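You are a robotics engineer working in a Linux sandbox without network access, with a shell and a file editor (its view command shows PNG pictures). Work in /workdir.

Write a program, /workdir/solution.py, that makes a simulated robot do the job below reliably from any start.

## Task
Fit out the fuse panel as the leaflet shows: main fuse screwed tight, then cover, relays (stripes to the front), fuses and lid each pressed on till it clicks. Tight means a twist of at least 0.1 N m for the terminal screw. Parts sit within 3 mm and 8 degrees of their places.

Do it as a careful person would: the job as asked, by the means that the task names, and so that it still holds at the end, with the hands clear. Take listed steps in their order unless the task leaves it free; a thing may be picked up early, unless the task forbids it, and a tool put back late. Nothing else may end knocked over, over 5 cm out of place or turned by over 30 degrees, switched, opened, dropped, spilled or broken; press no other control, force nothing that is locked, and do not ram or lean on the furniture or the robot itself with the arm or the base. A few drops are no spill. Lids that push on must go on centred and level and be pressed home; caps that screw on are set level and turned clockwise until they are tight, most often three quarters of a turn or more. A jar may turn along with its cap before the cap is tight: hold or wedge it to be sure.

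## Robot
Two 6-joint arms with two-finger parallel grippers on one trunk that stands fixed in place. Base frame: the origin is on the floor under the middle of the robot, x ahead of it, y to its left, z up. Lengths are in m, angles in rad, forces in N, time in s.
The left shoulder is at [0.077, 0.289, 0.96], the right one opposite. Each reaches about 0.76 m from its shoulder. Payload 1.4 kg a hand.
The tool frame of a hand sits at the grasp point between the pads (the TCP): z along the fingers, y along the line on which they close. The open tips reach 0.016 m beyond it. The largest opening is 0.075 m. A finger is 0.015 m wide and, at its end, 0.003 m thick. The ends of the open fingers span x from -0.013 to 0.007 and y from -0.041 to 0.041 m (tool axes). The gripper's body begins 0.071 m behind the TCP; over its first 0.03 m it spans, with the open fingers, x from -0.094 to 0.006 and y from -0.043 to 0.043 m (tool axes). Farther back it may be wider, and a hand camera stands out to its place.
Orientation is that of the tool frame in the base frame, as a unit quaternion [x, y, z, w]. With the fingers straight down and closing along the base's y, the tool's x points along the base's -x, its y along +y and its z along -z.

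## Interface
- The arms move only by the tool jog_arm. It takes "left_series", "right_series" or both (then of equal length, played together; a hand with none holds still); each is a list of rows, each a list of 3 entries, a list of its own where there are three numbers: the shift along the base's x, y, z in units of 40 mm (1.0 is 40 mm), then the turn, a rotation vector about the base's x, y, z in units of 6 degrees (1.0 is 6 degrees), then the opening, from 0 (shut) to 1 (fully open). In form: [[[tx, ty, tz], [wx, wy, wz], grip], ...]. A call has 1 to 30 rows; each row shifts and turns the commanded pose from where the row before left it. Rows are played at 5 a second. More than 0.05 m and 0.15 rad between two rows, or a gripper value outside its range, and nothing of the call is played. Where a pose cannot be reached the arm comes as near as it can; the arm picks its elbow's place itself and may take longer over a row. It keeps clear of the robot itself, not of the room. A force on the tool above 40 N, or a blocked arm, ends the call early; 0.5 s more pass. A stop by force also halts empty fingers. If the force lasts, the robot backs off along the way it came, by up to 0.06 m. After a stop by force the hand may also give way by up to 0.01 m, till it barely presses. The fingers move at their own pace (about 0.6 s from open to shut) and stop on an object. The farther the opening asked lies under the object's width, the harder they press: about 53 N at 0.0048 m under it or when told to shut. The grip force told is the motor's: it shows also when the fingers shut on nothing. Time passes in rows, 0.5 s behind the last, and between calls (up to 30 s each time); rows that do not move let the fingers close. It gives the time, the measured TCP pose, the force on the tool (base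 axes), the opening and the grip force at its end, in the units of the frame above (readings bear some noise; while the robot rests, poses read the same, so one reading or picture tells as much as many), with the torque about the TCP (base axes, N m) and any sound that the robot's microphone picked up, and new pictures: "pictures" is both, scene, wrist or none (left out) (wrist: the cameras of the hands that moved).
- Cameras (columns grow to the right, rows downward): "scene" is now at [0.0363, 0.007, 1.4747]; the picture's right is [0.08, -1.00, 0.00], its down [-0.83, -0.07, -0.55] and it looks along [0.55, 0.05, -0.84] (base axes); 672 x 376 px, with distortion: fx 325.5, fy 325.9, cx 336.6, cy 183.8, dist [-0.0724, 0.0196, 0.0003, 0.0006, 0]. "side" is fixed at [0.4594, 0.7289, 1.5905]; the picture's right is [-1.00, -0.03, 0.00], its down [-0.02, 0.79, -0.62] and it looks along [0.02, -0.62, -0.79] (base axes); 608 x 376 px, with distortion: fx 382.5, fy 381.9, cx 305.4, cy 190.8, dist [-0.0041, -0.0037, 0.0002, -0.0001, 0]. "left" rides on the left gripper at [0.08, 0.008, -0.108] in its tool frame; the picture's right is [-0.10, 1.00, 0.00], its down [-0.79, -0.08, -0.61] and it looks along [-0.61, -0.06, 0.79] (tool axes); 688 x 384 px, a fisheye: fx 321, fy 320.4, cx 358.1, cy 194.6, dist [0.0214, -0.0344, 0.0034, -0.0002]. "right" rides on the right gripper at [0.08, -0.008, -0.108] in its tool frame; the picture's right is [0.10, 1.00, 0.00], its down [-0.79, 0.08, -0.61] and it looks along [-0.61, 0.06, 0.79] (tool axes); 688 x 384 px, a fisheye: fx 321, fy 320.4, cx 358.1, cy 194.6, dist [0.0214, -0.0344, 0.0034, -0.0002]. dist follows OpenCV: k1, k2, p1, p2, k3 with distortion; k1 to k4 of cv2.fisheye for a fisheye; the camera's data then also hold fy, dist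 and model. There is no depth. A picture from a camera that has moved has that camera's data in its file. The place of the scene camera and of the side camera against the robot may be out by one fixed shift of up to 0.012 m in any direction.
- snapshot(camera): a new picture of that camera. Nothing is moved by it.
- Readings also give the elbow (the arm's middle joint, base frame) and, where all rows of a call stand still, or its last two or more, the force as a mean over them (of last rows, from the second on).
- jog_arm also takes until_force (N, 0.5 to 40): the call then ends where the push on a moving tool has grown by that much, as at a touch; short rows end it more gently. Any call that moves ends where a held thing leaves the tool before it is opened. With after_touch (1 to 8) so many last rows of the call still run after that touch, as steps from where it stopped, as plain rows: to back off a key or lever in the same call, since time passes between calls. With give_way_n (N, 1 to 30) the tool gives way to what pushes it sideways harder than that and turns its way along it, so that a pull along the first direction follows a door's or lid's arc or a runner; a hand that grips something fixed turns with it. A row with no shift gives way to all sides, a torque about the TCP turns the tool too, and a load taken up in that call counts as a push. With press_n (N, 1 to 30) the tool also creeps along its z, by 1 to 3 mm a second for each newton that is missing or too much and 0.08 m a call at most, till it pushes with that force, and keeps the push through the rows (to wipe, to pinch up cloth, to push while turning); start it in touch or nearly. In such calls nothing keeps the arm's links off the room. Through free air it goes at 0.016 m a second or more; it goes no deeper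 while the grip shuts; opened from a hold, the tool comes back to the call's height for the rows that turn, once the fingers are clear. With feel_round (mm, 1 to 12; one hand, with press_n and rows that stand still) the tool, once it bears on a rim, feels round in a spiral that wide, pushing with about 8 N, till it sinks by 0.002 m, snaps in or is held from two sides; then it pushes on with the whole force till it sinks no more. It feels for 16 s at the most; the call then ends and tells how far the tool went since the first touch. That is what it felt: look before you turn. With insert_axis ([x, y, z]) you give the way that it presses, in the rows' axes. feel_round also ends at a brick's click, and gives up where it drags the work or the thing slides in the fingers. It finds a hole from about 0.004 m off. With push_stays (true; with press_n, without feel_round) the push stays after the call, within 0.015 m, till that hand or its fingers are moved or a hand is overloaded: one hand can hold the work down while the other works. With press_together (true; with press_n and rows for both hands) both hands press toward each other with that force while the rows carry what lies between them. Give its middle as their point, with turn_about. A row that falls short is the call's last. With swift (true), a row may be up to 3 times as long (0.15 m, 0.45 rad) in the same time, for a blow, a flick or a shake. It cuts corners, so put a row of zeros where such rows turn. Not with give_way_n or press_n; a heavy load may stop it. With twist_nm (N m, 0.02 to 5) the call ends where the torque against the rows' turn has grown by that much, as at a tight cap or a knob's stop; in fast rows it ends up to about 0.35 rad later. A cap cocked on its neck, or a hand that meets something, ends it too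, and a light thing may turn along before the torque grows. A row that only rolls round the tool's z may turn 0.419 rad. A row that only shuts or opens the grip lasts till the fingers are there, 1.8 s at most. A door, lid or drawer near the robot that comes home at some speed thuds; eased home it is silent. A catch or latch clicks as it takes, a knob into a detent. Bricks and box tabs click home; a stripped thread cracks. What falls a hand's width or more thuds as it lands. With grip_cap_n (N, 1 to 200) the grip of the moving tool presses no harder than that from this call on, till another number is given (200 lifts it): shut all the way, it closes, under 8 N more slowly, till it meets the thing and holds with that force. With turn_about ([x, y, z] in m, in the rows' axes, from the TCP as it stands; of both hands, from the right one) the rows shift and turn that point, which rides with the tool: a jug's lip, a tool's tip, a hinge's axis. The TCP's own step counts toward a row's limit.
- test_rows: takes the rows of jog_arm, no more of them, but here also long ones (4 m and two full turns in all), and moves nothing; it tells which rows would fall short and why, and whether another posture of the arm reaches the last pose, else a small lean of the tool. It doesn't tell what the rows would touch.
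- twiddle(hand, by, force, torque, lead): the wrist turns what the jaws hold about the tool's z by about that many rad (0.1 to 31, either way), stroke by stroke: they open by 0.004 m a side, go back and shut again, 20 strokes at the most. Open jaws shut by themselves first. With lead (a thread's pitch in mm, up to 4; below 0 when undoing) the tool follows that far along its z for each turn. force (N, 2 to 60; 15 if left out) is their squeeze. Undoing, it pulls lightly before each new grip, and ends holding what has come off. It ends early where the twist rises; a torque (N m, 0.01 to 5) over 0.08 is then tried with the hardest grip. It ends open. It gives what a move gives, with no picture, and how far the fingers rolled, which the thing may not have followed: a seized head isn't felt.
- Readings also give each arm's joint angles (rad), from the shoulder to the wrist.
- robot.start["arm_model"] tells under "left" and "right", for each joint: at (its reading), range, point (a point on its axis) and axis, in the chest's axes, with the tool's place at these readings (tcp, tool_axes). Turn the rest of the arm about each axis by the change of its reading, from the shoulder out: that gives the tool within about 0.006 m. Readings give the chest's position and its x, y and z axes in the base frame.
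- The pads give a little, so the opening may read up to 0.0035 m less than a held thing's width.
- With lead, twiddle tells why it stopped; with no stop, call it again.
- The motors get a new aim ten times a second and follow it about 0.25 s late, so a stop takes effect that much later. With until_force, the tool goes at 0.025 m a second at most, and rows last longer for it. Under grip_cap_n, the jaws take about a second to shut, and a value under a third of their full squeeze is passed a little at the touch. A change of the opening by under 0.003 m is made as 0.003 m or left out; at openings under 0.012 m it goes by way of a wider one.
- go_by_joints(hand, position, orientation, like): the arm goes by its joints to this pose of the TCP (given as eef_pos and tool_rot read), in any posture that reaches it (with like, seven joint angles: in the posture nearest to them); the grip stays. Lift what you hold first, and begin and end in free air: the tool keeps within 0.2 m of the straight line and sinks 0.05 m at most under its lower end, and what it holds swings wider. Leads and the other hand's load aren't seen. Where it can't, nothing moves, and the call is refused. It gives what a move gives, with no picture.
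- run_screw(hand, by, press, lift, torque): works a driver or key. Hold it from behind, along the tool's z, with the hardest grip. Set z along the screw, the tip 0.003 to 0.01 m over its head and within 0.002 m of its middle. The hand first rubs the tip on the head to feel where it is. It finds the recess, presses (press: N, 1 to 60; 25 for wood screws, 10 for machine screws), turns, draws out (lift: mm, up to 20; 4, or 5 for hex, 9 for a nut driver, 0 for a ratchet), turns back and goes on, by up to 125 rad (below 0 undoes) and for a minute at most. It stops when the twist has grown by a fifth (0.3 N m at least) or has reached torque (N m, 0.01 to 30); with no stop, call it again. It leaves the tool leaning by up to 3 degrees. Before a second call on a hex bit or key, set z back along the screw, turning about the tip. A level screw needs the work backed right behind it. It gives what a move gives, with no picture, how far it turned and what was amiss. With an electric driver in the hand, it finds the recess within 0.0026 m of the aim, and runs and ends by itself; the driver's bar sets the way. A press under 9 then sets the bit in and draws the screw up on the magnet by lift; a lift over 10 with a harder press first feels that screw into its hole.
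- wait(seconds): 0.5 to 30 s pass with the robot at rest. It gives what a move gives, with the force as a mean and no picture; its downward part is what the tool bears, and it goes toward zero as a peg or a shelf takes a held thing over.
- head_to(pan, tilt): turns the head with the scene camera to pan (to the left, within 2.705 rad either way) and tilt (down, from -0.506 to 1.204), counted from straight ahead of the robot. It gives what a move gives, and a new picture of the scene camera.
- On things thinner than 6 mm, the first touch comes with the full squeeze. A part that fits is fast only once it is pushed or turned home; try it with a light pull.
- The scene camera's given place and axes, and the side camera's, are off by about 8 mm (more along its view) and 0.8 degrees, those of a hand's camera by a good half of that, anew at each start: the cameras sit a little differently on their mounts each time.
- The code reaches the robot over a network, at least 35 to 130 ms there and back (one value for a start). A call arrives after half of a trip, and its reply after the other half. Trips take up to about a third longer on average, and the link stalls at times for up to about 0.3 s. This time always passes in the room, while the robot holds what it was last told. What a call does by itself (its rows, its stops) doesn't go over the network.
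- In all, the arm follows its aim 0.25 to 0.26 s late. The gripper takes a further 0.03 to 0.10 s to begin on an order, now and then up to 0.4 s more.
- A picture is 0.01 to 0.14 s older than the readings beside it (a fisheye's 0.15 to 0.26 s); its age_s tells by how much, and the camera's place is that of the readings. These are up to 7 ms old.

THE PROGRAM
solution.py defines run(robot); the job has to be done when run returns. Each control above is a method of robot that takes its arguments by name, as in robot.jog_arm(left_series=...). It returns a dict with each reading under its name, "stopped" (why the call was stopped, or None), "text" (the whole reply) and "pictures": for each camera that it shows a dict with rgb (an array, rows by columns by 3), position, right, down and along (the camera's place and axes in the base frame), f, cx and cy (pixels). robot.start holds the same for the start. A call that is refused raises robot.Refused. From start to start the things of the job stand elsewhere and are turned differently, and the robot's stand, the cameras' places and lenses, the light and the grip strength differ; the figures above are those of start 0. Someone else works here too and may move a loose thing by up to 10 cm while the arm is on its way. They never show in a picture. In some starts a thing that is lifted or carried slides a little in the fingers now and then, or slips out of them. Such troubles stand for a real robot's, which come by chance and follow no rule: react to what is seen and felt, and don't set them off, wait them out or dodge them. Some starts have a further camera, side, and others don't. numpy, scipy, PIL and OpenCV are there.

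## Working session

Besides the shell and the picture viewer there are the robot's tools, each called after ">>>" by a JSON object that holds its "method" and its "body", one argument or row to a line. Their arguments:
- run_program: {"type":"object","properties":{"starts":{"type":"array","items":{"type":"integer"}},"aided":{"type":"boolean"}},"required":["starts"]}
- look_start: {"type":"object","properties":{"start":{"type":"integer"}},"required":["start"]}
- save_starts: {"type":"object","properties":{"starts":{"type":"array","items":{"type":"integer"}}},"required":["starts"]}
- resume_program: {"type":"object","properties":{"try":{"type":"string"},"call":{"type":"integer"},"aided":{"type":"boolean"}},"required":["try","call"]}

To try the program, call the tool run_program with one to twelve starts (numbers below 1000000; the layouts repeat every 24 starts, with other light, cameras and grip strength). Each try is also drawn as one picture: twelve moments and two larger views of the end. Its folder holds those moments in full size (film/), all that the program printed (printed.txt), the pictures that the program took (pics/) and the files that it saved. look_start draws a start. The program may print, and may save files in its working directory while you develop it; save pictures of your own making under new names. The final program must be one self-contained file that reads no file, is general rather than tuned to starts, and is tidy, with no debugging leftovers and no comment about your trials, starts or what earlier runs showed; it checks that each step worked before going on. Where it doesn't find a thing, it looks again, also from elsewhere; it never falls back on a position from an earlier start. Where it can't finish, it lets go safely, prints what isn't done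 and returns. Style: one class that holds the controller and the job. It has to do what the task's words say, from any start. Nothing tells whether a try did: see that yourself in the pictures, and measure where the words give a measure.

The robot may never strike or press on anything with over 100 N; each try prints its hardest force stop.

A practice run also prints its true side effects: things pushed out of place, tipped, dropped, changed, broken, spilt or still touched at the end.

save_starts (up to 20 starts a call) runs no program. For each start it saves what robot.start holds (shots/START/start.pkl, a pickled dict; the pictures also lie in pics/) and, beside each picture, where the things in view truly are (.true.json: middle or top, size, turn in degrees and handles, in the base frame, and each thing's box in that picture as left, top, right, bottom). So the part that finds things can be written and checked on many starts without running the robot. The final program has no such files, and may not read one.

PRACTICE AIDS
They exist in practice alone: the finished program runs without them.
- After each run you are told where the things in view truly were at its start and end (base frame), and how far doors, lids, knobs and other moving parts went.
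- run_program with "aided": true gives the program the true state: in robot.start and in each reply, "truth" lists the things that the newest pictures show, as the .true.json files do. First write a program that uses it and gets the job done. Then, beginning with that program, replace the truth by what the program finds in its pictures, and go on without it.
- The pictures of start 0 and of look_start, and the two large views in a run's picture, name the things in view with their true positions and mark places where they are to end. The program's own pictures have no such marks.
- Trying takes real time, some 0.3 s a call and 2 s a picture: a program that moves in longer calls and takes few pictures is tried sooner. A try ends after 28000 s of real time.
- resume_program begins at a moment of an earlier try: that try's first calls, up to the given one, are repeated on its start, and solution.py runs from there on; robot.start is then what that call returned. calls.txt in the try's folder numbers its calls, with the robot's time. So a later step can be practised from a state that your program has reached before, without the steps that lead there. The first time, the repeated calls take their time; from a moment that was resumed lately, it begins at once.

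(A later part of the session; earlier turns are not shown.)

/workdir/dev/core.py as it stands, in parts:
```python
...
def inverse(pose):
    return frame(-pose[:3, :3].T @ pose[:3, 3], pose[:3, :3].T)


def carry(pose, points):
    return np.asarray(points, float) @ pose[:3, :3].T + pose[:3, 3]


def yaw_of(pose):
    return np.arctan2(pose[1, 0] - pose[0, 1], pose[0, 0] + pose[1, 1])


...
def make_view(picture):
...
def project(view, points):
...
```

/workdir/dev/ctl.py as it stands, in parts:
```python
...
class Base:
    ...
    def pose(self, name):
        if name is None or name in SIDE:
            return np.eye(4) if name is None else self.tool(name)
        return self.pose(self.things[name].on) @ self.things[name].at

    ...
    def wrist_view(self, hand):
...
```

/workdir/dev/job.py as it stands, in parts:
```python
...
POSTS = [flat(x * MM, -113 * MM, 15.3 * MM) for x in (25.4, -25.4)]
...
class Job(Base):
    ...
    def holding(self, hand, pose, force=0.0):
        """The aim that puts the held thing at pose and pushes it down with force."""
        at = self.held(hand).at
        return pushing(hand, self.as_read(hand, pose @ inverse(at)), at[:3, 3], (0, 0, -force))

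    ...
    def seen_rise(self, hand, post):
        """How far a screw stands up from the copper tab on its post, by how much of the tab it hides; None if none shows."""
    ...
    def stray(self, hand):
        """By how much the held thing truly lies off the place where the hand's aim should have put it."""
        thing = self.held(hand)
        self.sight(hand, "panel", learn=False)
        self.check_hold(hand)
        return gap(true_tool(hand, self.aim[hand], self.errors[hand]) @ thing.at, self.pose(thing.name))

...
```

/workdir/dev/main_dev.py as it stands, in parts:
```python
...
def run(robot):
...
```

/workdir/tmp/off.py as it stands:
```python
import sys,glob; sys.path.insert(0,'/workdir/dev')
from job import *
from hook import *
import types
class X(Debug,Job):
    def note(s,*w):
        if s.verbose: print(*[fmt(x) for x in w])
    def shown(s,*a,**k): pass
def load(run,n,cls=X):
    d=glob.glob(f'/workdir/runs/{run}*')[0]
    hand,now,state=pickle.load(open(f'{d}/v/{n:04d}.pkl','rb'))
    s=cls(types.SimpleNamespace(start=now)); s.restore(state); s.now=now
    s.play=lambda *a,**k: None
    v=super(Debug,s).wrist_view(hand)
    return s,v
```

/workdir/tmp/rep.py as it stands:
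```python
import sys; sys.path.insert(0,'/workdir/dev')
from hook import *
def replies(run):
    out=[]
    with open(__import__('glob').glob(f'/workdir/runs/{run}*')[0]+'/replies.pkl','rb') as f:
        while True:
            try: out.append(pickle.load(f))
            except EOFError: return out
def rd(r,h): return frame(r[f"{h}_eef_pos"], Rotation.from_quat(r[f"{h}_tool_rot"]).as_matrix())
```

View /workdir/tmp/a.png

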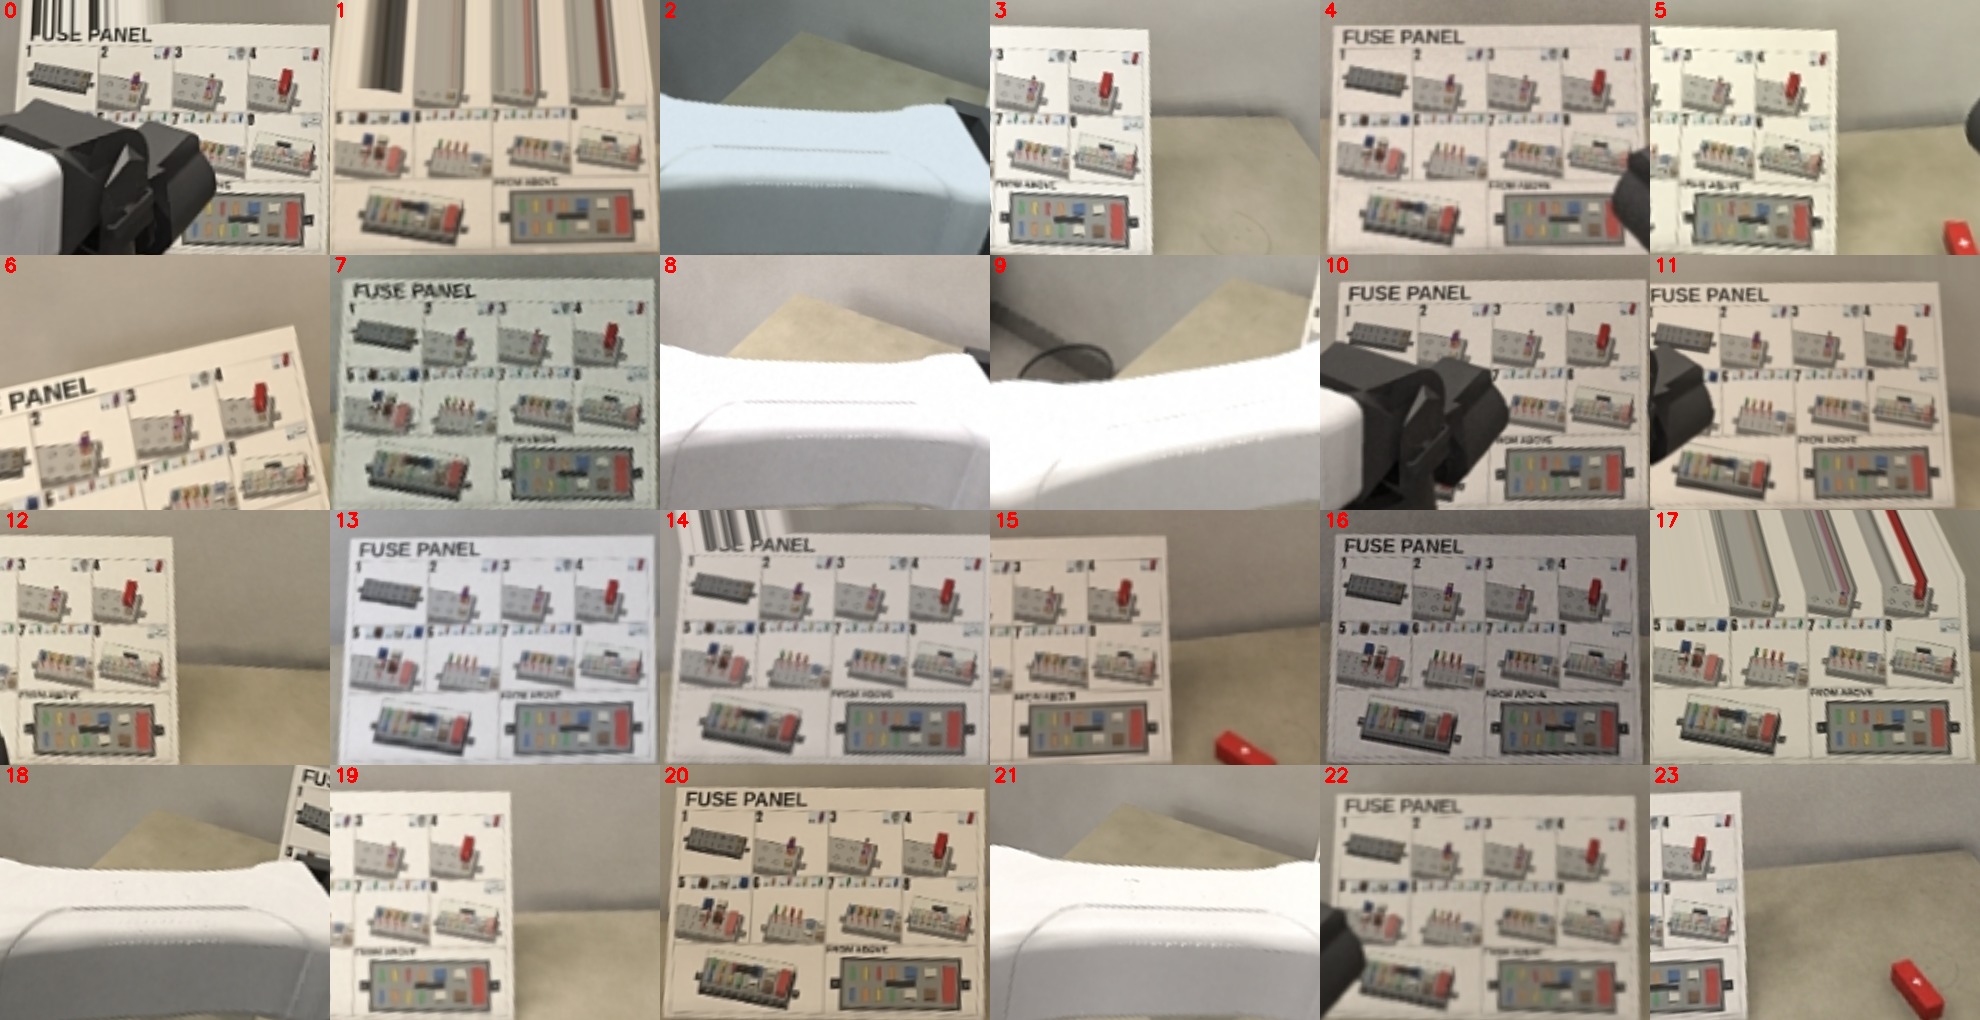

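```bash
cd /workdir && cat tmp/mk_layouts.py tmp/dry.py; python3 - <<'E'
import pickle,numpy as np,sys
sys.path.insert(0,'dev')
from job import *
np.set_printoptions(precision=3,suppress=True,linewidth=200)
L=pickle.load(open('tmp/layouts.pkl','rb'))
for k in range(24):
    print(k,{n:(np.round(p[:2,3],3).tolist(),round(yaw_of(p)/DEG)) for n,p in L[k].items() if n in('panel','leaflet','cover','lid')})
E
```

```text
from off import *
import types
out=pickle.load(open('layouts.pkl','rb'))
for n in range(12):
    L=pickle.load(open(f'../runs/008_start{n}/log.pkl','rb'))
    rr=[r for r in L if r.get('pictures') and 'scene' in r['pictures']]
    st=rr[-1]
    class R:
        start=st
        def head_to(s,**k): return st
    s=X(R()); s.verbose=False; s.survey()
    T=out[n]['truth']
    for r in L: T+=[t for t in r.get('truth') or [] if not any(t['name']==u['name'] and t['centre']==u['centre'] for u in T)]
    out[n]=dict(at={k:t.at for k,t in s.things.items() if t.on is None},truth=T)
    print(n,len(rr),' '.join(f"{k[:6]} {t.at[0,3]:.2f},{t.at[1,3]:.2f},{yaw_of(t.at)/DEG:.0f}" for k,t in s.things.items() if t.on is None), [ (t['centre'][:2],t['yaw']+90) for t in T if 'driver' in t['name']])
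pickle.dump(out,open('layouts.pkl','wb'))
from off import *
import sys,time
L=pickle.load(open('layouts.pkl','rb'))
def mean_pose(T,word,z,dyaw=90,off=(0,0)):
    t=[t for t in T if word(t['name'])]
    return t
def setup(n):
    st=pickle.load(open(f'../shots/{n}/start.pkl','rb')); s=X(SimpleNamespace(start=st)); s.verbose=False
    s.errors={h:np.zeros(18) for h in SIDE}; s.learnt=set(SIDE)
    T=L[n]['truth']; at=L[n]['at']
    def one(name): return next((t for t in T if t['name']==name),None)
    fs=np.mean([t['centre'][:2] for t in T if t['name'].endswith(' fuse') and t['name']!='main fuse'],0)-at['fuse rack'][:2,3]
    rs=np.mean([t['centre'][:2] for t in T if t['name'].endswith('relay')],0)-at['relay rack'][:2,3]
    ms=np.array(one('main fuse')['centre'][:2])-at['tray'][:2,3]
    for k,a in at.items():
        o={'fuse rack':fs,'relay rack':rs,'lid':fs,'screwdriver':rs}.get(k,(fs+rs+ms)/3)
        s.things['stand' if k=='screwdriver' else k].at=flat(*o)@a
    miss=[]
    for name,key in (('cover','terminal cover'),('lid','fuse panel lid'),('stand','stubby screwdriver'),('tray','main fuse')):
        t=one(key)
        if t: s.things[name].at=flat(*t['centre'][:2],TABLE,wrap((t['yaw']+90+(16.7 if name=='stand' else 0))*DEG,np.pi))
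    if n==18: s.things['panel'].at=flat(0.51,0.02,PLATE); s.things['leaflet'].at=flat(0.73,0,TABLE); s.things['stand'].at=flat(0.45,-0.38,TABLE)
    if n==21: s.things['panel'].at=flat(0.465,-0.02,PLATE); s.things['leaflet'].at=flat(0.70,0,TABLE)
    if n in (15,21,23): s.things['lid'].at=flat(s.things['panel'].at[0,3]+0.09,s.things['panel'].at[1,3]+0.34,TABLE)
    if n in (14,15): s.things['leaflet'].at=flat(0.235)@s.things['panel'].at@flat(z=-0.03)
    for t in s.things.values(): t.found=True
    return s,miss
def topview(s,hands=(),k=0.55):
    im=np.full((int(700*k),int(1200*k),3),235,np.uint8)
    def px(P): P=np.atleast_2d(P); return np.round(np.c_[(0.6-P[:,1])*1000*k,(0.95-P[:,0])*1000*k]).astype(np.int32)
    for h in SIDE:
        for r in (0.5,0.6,0.7): cv2.circle(im,tuple(px(arm_base(h))[0].tolist()),int(r*1000*k),(200,200,200),1)
    for pose,c in s.obstacles():
        cv2.polylines(im,[cv2.convexHull(px(carry(pose,np.array(np.meshgrid(*c.T)).reshape(3,-1).T)))],True,(0,0,0),1)
    for T,o,col in hands:
        for p in px(carry(T,hand_points(o)[0])): cv2.circle(im,tuple(p.tolist()),1,col,-1)
    return im
if __name__=='__main__':
  for n in map(int,sys.argv[1:]) if len(sys.argv)>1 else range(24):
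    s,miss=setup(n); out=[]; t0=time.time()
    def fetch(name,seats):
        seats=[s.pose('panel')@x for x in seats]; p=s.plan(name,s.pose(name),seats); tag=''
        if not p:
            q=s.plan_stopover(name,seats)
            if q: s.attach(name,None,q.seat); p=s.plan(name,s.pose(name),seats); tag=f'*[{q.tilt/DEG:.0f},{q.skew/DEG:.0f},m{q.margin:.2f},{q.seat[0,3]:.2f},{q.seat[1,3]:.2f}]'
        out.append(f'{name[0]}{tag}{p.hand[0].upper()}{p.tilt/DEG:.0f}' if p else f'!!{name}({len(list(s.grasps(name,s.pose(name))))})')
        s.attach(name,'panel',p.seat if p else seats[0]); s.things[name].fast=True
    s.click_in=fetch
    fetch("main fuse", [flat(0, -113 * MM, 14.3 * MM, yaw) for yaw in (0, np.pi)])
    for k,post in enumerate(POSTS): fetch(f'screw {k}',[raised(post, THREAD) @ flat(yaw=yaw * DEG) for yaw in range(0, 360, 15)])
    s.things['stand'].found=True
    s.pick=lambda name,p: setattr(s.things['driver'],'lost',True) or out.append(f'D{p.hand[0].upper()}{p.tilt/DEG:.0f}:'+'/'.join(f'{np.ptp(s.stroke_room(p.hand,inverse(p.grasp),post))/DEG:.0f}' for post in POSTS))
    try: s.fetch_driver()
    except Trouble as e:
        if not s.things['driver'].lost: out.append('!!driver')
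    for k,(label,f) in enumerate(s.steps()):
        if k>=7: f()
    print(n,' '.join(out),miss,f'{time.time()-t0:.0f}s',flush=True)
0 {}
1 {}
2 {}
3 {}
4 {}
5 {}
6 {}
7 {}
8 {}
9 {}
10 {}
11 {}
12 {}
13 {}
14 {}
15 {}
16 {}
17 {}
18 {}
19 {}
20 {}
21 {}
22 {}
23 {}
```

```bash
cd /workdir/tmp && cat > leaf2.py <<'E'
from off import *
ims=[]
L=pickle.load(open('layouts.pkl','rb'))
for n in range(24):
    a=L[n]['at']; print(n,'panel',a['panel'][:2,3],round(yaw_of(a['panel'])/DEG),'leaflet',a['leaflet'][:2,3],round(yaw_of(a['leaflet'])/DEG),'rel',(inverse(a['panel'])@a['leaflet'])[:2,3],'cover',a['cover'][:2,3],'lid',a['lid'][:2,3])
for n in range(12):
    R=pickle.load(open(f'../runs/008_start{n}/log.pkl','rb'))
    st=[r for r in R if r.get('pictures') and 'scene' in r['pictures']][-1]
    v=make_view(st['pictures']['scene']); im=v.rgb.astype(np.uint8).copy()
    for k,a in L[n]['at'].items():
        s=X(SimpleNamespace(start=st)); part=s.things['stand' if k=='screwdriver' else k].model
        for inner,c in part.bulk:
            cv2.polylines(im,[cv2.convexHull(np.round(project(v,carry(a@inner,np.array(np.meshgrid(*c.T)).reshape(3,-1).T))).astype(np.int32))],True,(0,255,0),1)
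    ims.append(im)
cv2.imwrite('a.png',np.vstack([np.hstack(ims[i:i+3]) for i in range(0,12,3)])[:,:,::-1])
E
python3 leaf2.py
```

```text
0 panel [0.59 0.07] 0 leaflet [0.80 0.16] -8 rel [0.22 0.09] cover [ 0.54 -0.33] lid [0.67 0.38]
1 panel [ 0.63 -0.00] 0 leaflet [0.88 0.01] 0 rel [0.25 0.01] cover [ 0.70 -0.35] lid [0.72 0.31]
2 panel [0.51 0.01] 0 leaflet [ 0.76 -0.04] -4 rel [ 0.25 -0.05] cover [ 0.71 -0.34] lid [0.61 0.36]
3 panel [0.51 0.01] 0 leaflet [ 0.71 -0.06] -2 rel [ 0.20 -0.07] cover [ 0.64 -0.38] lid [0.59 0.35]
4 panel [0.56 0.05] 0 leaflet [ 0.75 -0.04] 0 rel [ 0.19 -0.09] cover [ 0.67 -0.21] lid [0.65 0.34]
5 panel [ 0.56 -0.04] 0 leaflet [ 0.81 -0.01] -10 rel [0.25 0.03] cover [ 0.76 -0.39] lid [0.66 0.27]
6 panel [0.51 0.01] 0 leaflet [0.72 0.08] 10 rel [0.21 0.06] cover [ 0.63 -0.34] lid [0.55 0.32]
7 panel [ 0.56 -0.04] 2 leaflet [0.81 0.03] -10 rel [0.25 0.07] cover [ 0.74 -0.34] lid [0.65 0.32]
8 panel [0.47 0.01] 0 leaflet [ 0.67 -0.13] 14 rel [ 0.19 -0.14] cover [ 0.44 -0.35] lid [0.56 0.33]
9 panel [0.56 0.10] 0 leaflet [0.72 0.19] 0 rel [0.17 0.09] cover [ 0.72 -0.26] lid [0.61 0.40]
10 panel [0.53 0.07] 0 leaflet [0.72 0.07] -10 rel [0.20 0.00] cover [ 0.63 -0.29] lid [0.58 0.39]
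11 panel [0.51 0.01] 0 leaflet [ 0.73 -0.05] 18 rel [ 0.22 -0.06] cover [ 0.65 -0.32] lid [0.58 0.31]
12 panel [0.56 0.06] 0 leaflet [ 0.83 -0.20] 4 rel [ 0.27 -0.26] cover [ 0.60 -0.34] lid [0.46 0.14]
13 panel [ 0.57 -0.04] 0 leaflet [0.76 0.08] -8 rel [0.19 0.12] cover [0.25 0.39] lid [0.64 0.28]
14 panel [0.58 0.08] 0 leaflet [0.82 0.13] -12 rel [0.24 0.05] cover [ 0.76 -0.30] lid [0.65 0.38]
15 panel [0.58 0.05] -2 leaflet [ 0.80 -0.17] -10 rel [ 0.23 -0.22] cover [ 0.77 -0.30] lid [0.27 0.07]
16 panel [0.44 0.02] 0 leaflet [0.66 0.02] 4 rel [0.21 0.00] cover [ 0.32 -0.20] lid [0.53 0.34]
17 panel [ 0.52 -0.01] 0 leaflet [ 0.74 -0.11] 8 rel [ 0.22 -0.10] cover [ 0.60 -0.42] lid [0.69 0.35]
18 panel [0.72 0.26] -12 leaflet [0.68 0.51] -28 rel [-0.09  0.24] cover [0.40 0.22] lid [0.25 0.01]
19 panel [0.62 0.05] 0 leaflet [ 0.88 -0.13] -2 rel [ 0.25 -0.18] cover [ 0.75 -0.32] lid [0.61 0.23]
20 panel [ 0.51 -0.01] 0 leaflet [0.77 0.06] -10 rel [0.25 0.07] cover [ 0.48 -0.36] lid [0.62 0.32]
21 panel [0.69 0.16] -12 leaflet [0.52 0.32] 30 rel [-0.20  0.13] cover [ 0.54 -0.35] lid [0.42 0.07]
22 panel [0.50 0.02] 0 leaflet [ 0.73 -0.08] -8 rel [ 0.23 -0.10] cover [ 0.50 -0.39] lid [0.60 0.22]
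23 panel [0.53 0.00] 0 leaflet [ 0.69 -0.22] -8 rel [ 0.16 -0.22] cover [ 0.39 -0.25] lid [0.26 0.09]
```

View /workdir/tmp/a.png

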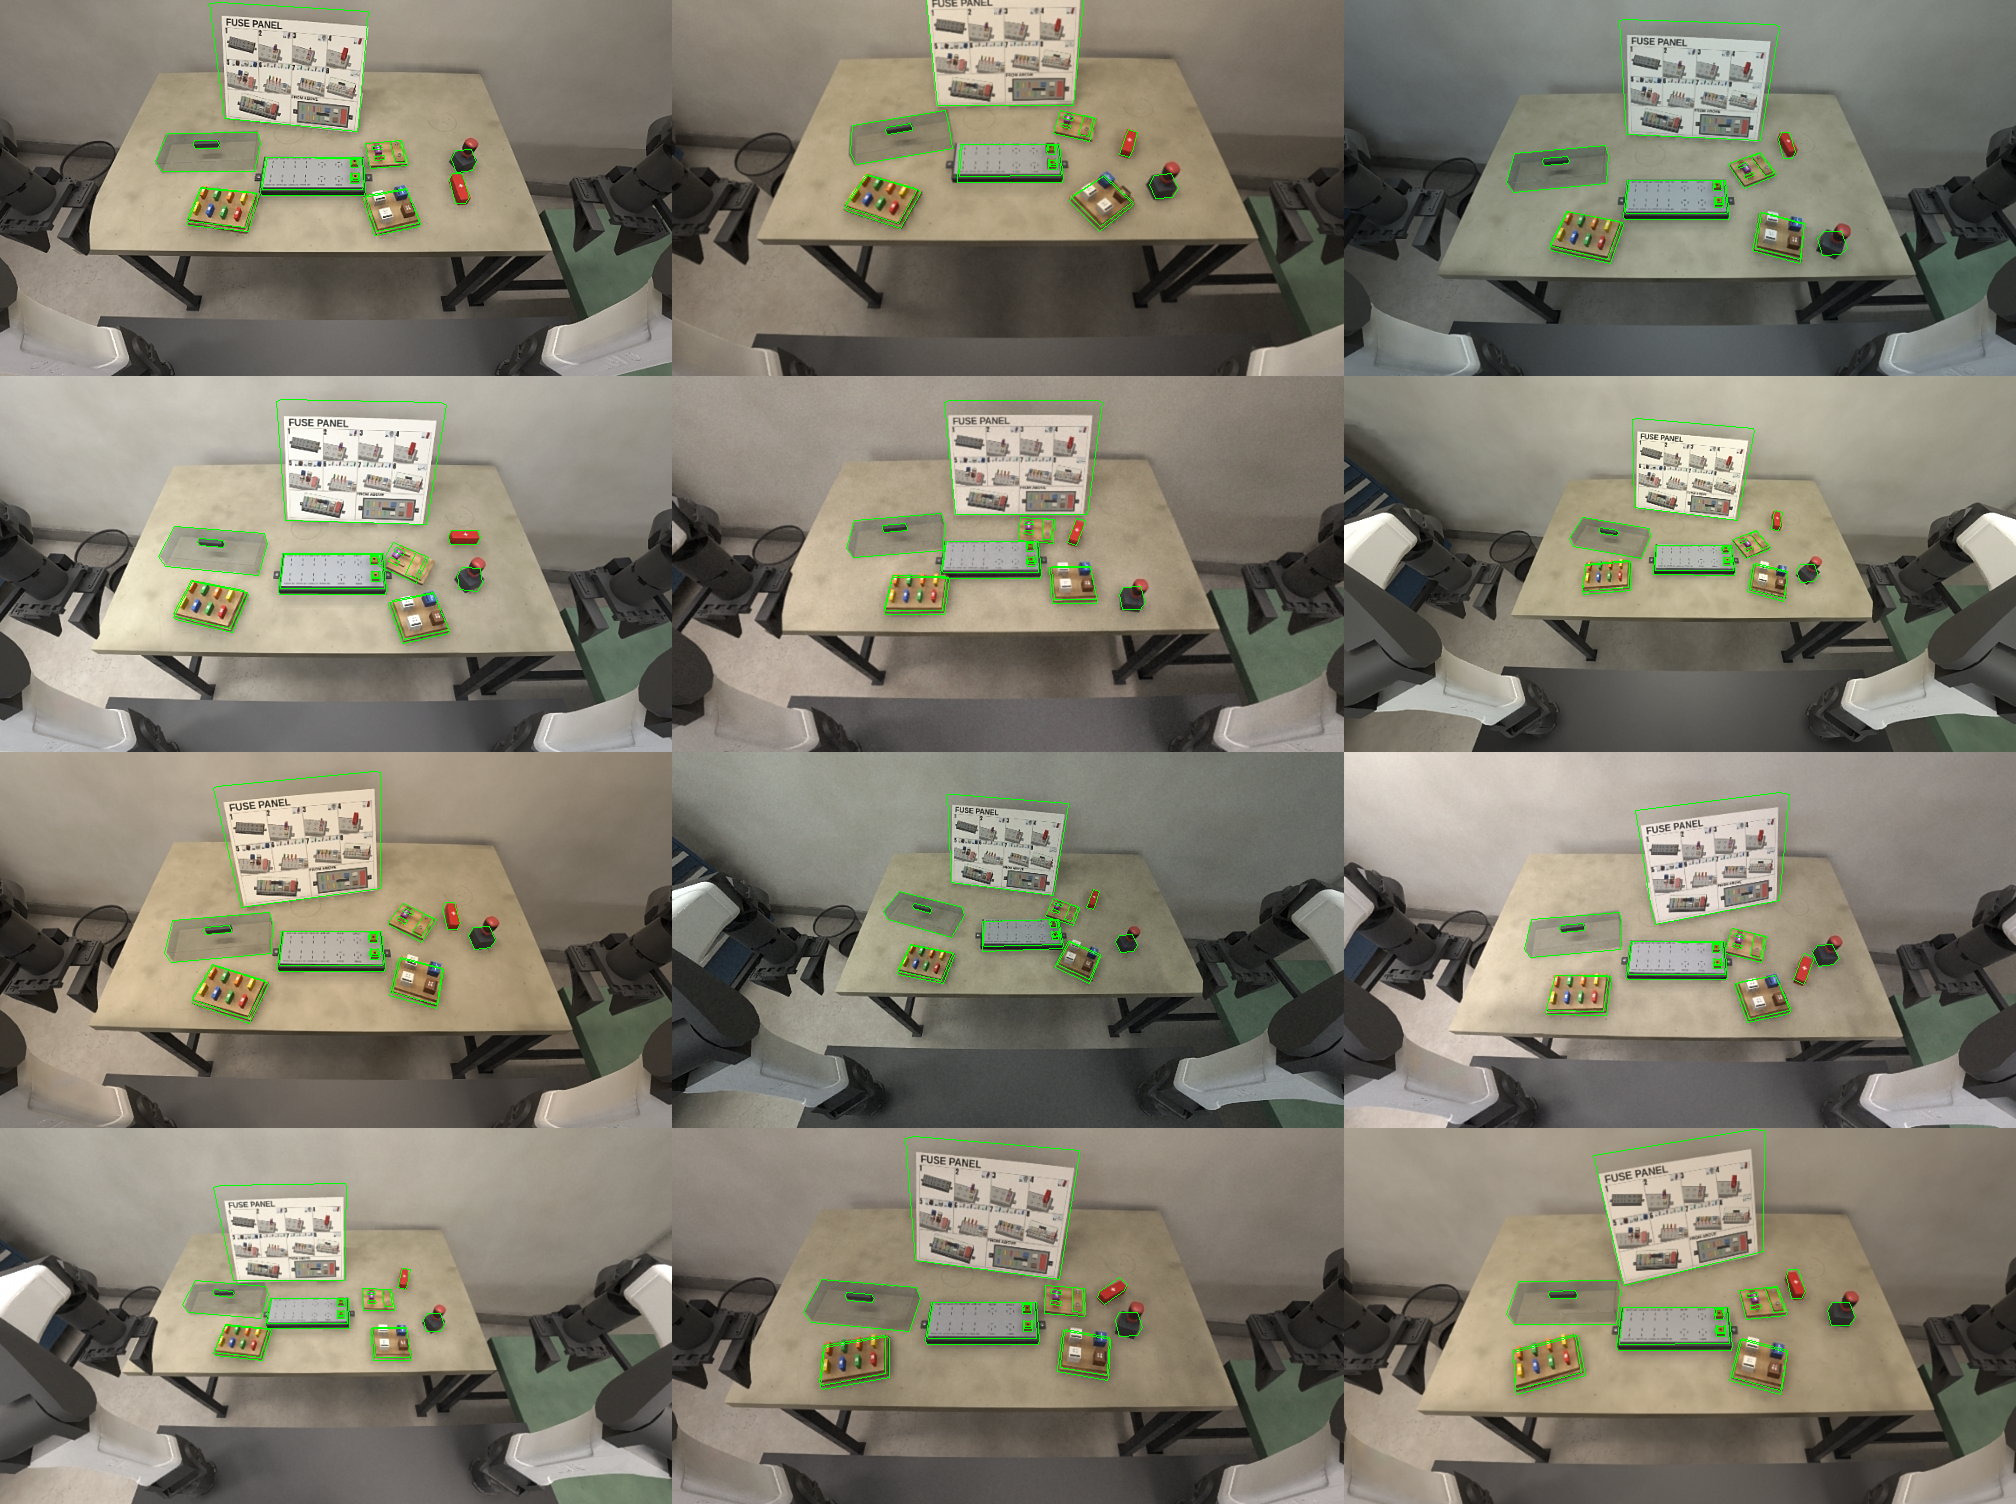

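```bash
cd /workdir && sed -n 238,256p dev/job.py; cat tmp/prof.py; cat tmp/timing.py; python3 -c "import threadpoolctl" ; python3 -c "
import cv2,numpy as np; print(cv2.getNumThreads()); np.show_config()" | grep -i -E "^[0-9]|name|openblas conf" | head
```

```text
        self.play(hand, [self.as_read(hand, raised(self.pose(name) @ plan.grasp, height))
                         for height in np.linspace(min(size.depth, 0.015), -0.5 * MM, 4)])
        if np.linalg.norm(gap(self.pose(name) @ plan.grasp, self.tool(hand))[:3]) > 4 * MM:
            raise Trouble(f"the fingers did not get round the {name}")
        self.set_opening(hand, 0)
        self.force(hand, "shut")
        if not size.width - 5 * MM < self.opening(hand) < max(size.width + 2.5 * MM, plan.opening - 9 * MM):
            self.set_opening(hand, plan.opening)
            raise Trouble(f"the fingers did not shut on the {name}")
        # The pads centre and square the thing; along them it stays as it was met.
        off = gap(np.eye(4), inverse(self.pose(name) @ plan.grasp) @ self.tool(hand))
        self.note("hold", name, off[:3] / MM, off[3:] / DEG)
        self.things[name].home = self.things[name].on, self.things[name].at
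        self.things[name].on = hand
        self.things[name].at = inverse(plan.hold @ nudged(np.eye(4), off * (1, 0, 1, 0, 1, 0)))
        self.move(hand, raised(self.tool(hand), size.entry + 6 * MM), 8 * MM, trim=1)
        self.check_grip(hand)
        return True

from off import *
import cProfile,pstats
s,v=load('038',86); s.verbose=False
def f():
    s.stray('right'); s.seen_rise('right',POSTS[0])
    for k in range(22): s.holding('right',s.pose('driver'),2)
s.wrist_view=lambda h: super(Debug,s).wrist_view(h)
t=time.process_time(); f(); print(time.process_time()-t)
cProfile.run('f()','p.out'); pstats.Stats('p.out').sort_stats('cumtime').print_stats(22)
from rep import *
import re,glob
for run in sys.argv[1:]:
    d=glob.glob(f'/workdir/runs/{run}*')[0]; R=replies(run)
    ck=[(0,0,0,0)]; cpu=0
    for l in open(d+'/dbg.txt'):
        m=re.search(r'===== (\d+) (.*) ([\d.]+) cpu ([\d.]+)',l)
        if m: cpu=float(m[4])
        m=re.search(r'CHECKPOINT (\S+) call (\d+) t ([\d.]+) real ([\d.]+)',l)
        if m: ck.append((int(m[2]),float(m[3]),float(m[4]),cpu))
    A=[];b=[]
    for a,c in zip(ck,ck[1:]):
        rs=[r for r in R if a[0]<r[0]<=c[0]]; pics=sum('pictures' in r[2] or r[1]=='head_to' for r in rs); rows=sum(len(r[2].get('left_series') or r[2].get('right_series') or []) for r in rs)
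        print(f'calls {c[0]-a[0]:3d} pics {pics:3d} rows {rows*0.2:5.1f}s robot {c[1]-a[1]:6.1f} cpu {c[3]-a[3]:5.1f} real {c[2]-a[2]:6.1f} ratio {(c[2]-a[2])/(c[1]-a[1]):.2f}')
2
      "name": "gcc",
      "name": "cython",
      "name": "gcc",
      "name": "scipy-openblas",
      "openblas configuration": "OpenBLAS 0.3.30  USE64BITINT DYNAMIC_ARCH NO_AFFINITY Haswell MAX_THREADS=64",
      "name": "scipy-openblas",
      "openblas configuration": "OpenBLAS 0.3.30  USE64BITINT DYNAMIC_ARCH NO_AFFINITY Haswell MAX_THREADS=64",Traceback (most recent call last):
  File "<string>", line 1, in <module>
    import threadpoolctl
ModuleNotFoundError: No module named 'threadpoolctl'
numpy/__config__.py:155: UserWarning: Install `pyyaml` for better output
  warnings.warn("Install `pyyaml` for better output", stacklevel=1)
```

```bash
cd /workdir/tmp && python3 timing.py 038 041; cat > prof2.py <<'E'
from off import *
import cProfile,pstats
s,v=load('041',92); s.verbose=False
def f():
    s.stray('right'); s.seen_rise('right',POSTS[1])
    for k in range(22): s.holding('right',s.pose('driver'),2)
s.wrist_view=lambda h: super(Debug,s).wrist_view(h)
f()
for k in range(2):
    t=time.process_time(); w=time.time(); f(); print('cpu',time.process_time()-t,'wall',time.time()-w); cv2.setNumThreads(1)
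cProfile.run('f()','p.out'); pstats.Stats('p.out').sort_stats('cumtime').print_stats(30)
E
python3 prof2.py | cut -c1-150; OPENBLAS_NUM_THREADS=1 python3 prof2.py | head -2
```

```text
calls   5 pics   5 rows   1.6s robot    9.0 cpu   3.7 real   22.8 ratio 2.54
calls  16 pics  11 rows  19.6s robot   37.1 cpu   6.4 real   86.8 ratio 2.34
calls  18 pics   9 rows  19.2s robot   38.2 cpu   6.5 real   97.6 ratio 2.56
calls  13 pics   6 rows  10.6s robot   22.2 cpu   2.7 real   76.6 ratio 3.45
calls  38 pics  25 rows  59.8s robot  123.7 cpu  37.0 real  392.4 ratio 3.17
calls  10 pics   8 rows  17.6s robot   28.6 cpu   4.4 real  107.0 ratio 3.74
calls   6 pics   3 rows   6.4s robot   11.7 cpu   1.2 real   37.3 ratio 3.19
calls  32 pics  13 rows  36.6s robot   77.8 cpu  18.5 real  208.7 ratio 2.68
calls  35 pics  18 rows  64.2s robot  106.4 cpu  17.9 real  219.0 ratio 2.06
calls  16 pics   7 rows  20.0s robot   35.4 cpu   4.4 real   94.0 ratio 2.66
calls  15 pics   5 rows  19.6s robot   34.7 cpu   4.8 real   73.3 ratio 2.11
calls  16 pics   6 rows  19.6s robot   34.8 cpu   4.3 real  101.9 ratio 2.93
calls  15 pics   6 rows  16.0s robot   31.2 cpu   5.0 real   96.0 ratio 3.08
calls  13 pics   5 rows   9.2s robot   21.0 cpu   2.7 real   66.2 ratio 3.15
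calls  14 pics   5 rows  10.8s robot   23.7 cpu   3.0 real   60.5 ratio 2.55
calls  16 pics   7 rows  15.8s robot   29.6 cpu   3.1 real   93.0 ratio 3.14
calls  13 pics   5 rows  10.8s robot   22.1 cpu   2.4 real   63.2 ratio 2.86
calls  13 pics   5 rows   9.2s robot   20.5 cpu   2.2 real   48.6 ratio 2.37
calls  13 pics   5 rows  10.8s robot   22.6 cpu   2.8 real   60.7 ratio 2.69
calls  13 pics   5 rows  10.6s robot   22.2 cpu   2.8 real   53.6 ratio 2.42
calls  52 pics   0 rows   0.0s robot  106.5 cpu   0.4 real    0.0 ratio 0.00
calls  72 pics  38 rows 133.6s robot  207.7 cpu  25.7 real  547.1 ratio 2.63
calls  86 pics  47 rows 155.2s robot  255.0 cpu  43.0 real  744.0 ratio 2.92
calls   9 pics   5 rows   8.6s robot   16.9 cpu   0.0 real   54.4 ratio 3.22
cpu 0.25339667500000007 wall 0.2534205913543701
cpu 0.256711586 wall 0.25679898262023926
Mon Dec 28 06:51:12 2026    p.out

         104474 function calls (104321 primitive calls) in 0.317 seconds

   Ordered by: cumulative time
   List reduced from 284 to 30 due to restriction <30>

   ncalls  tottime  percall  cumtime  percall filename:lineno(function)
        1    0.000    0.000    0.317    0.317 {built-in method builtins.exec}
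        1    0.000    0.000    0.317    0.317 <string>:1(<module>)
        1    0.000    0.000    0.317    0.317 /workdir/tmp/prof2.py:4(f)
        1    0.000    0.000    0.209    0.209 /workdir/dev/job.py:493(stray)
        3    0.004    0.001    0.153    0.051 /workdir/dev/core.py:353(fit_edges)
       17    0.004    0.000    0.117    0.007 /workdir/dev/core.py:313(visible_marks)
        1    0.000    0.000    0.104    0.104 /workdir/dev/job.py:138(check_hold)
        1    0.000    0.000    0.104    0.104 /workdir/dev/job.py:116(sight)
       18    0.044    0.002    0.102    0.006 /workdir/dev/core.py:213(hidden)
        1    0.000    0.000    0.095    0.095 /workdir/dev/ctl.py:229(locate)
        2    0.000    0.000    0.093    0.046 /workdir/dev/job.py:65(fit_part)
      141    0.002    0.000    0.076    0.001 /workdir/dev/core.py:155(true_tool)
     4078    0.072    0.000    0.072    0.000 {method 'reduce' of 'numpy.ufunc' objects}
       22    0.000    0.000    0.058    0.003 /workdir/dev/job.py:257(holding)
      326    0.014    0.000    0.052    0.000 /workdir/dev/core.py:94(arm_chain)
       22    0.000    0.000    0.047    0.002 /workdir/dev/ctl.py:85(as_read)
        1    0.001    0.001    0.037    0.037 /workdir/dev/job.py:453(seen_rise)
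       54    0.000    0.000    0.032    0.001 /workdir/dev/ctl.py:82(tool)
     1237    0.001    0.000    0.029    0.000 {method 'max' of 'numpy.ndarray' objects}
     1237    0.001    0.000    0.029    0.000 {method 'min' of 'numpy.ndarray' objects}
        3    0.000    0.000    0.026    0.009 /workdir/tmp/prof2.py:7(<lambda>)
        3    0.000    0.000    0.026    0.009 /workdir/dev/ctl.py:164(wrist_view)
      108    0.005    0.000    0.019    0.000 /workdir/dev/core.py:54(gap)
     1692    0.002    0.000    0.019    0.000 /workdir/dev/core.py:17(turn)
       82    0.002    0.000    0.018    0.000 /workdir/dev/core.py:309(solids_of)
   228/93    0.000    0.000    0.017    0.000 /workdir/dev/ctl.py:51(pose)
       17    0.004    0.000    0.016    0.001 /workdir/dev/core.py:324(edge_profiles)


cpu 0.259648644 wall 0.25966739654541016
cpu 0.259113783 wall 0.2591724395751953
```

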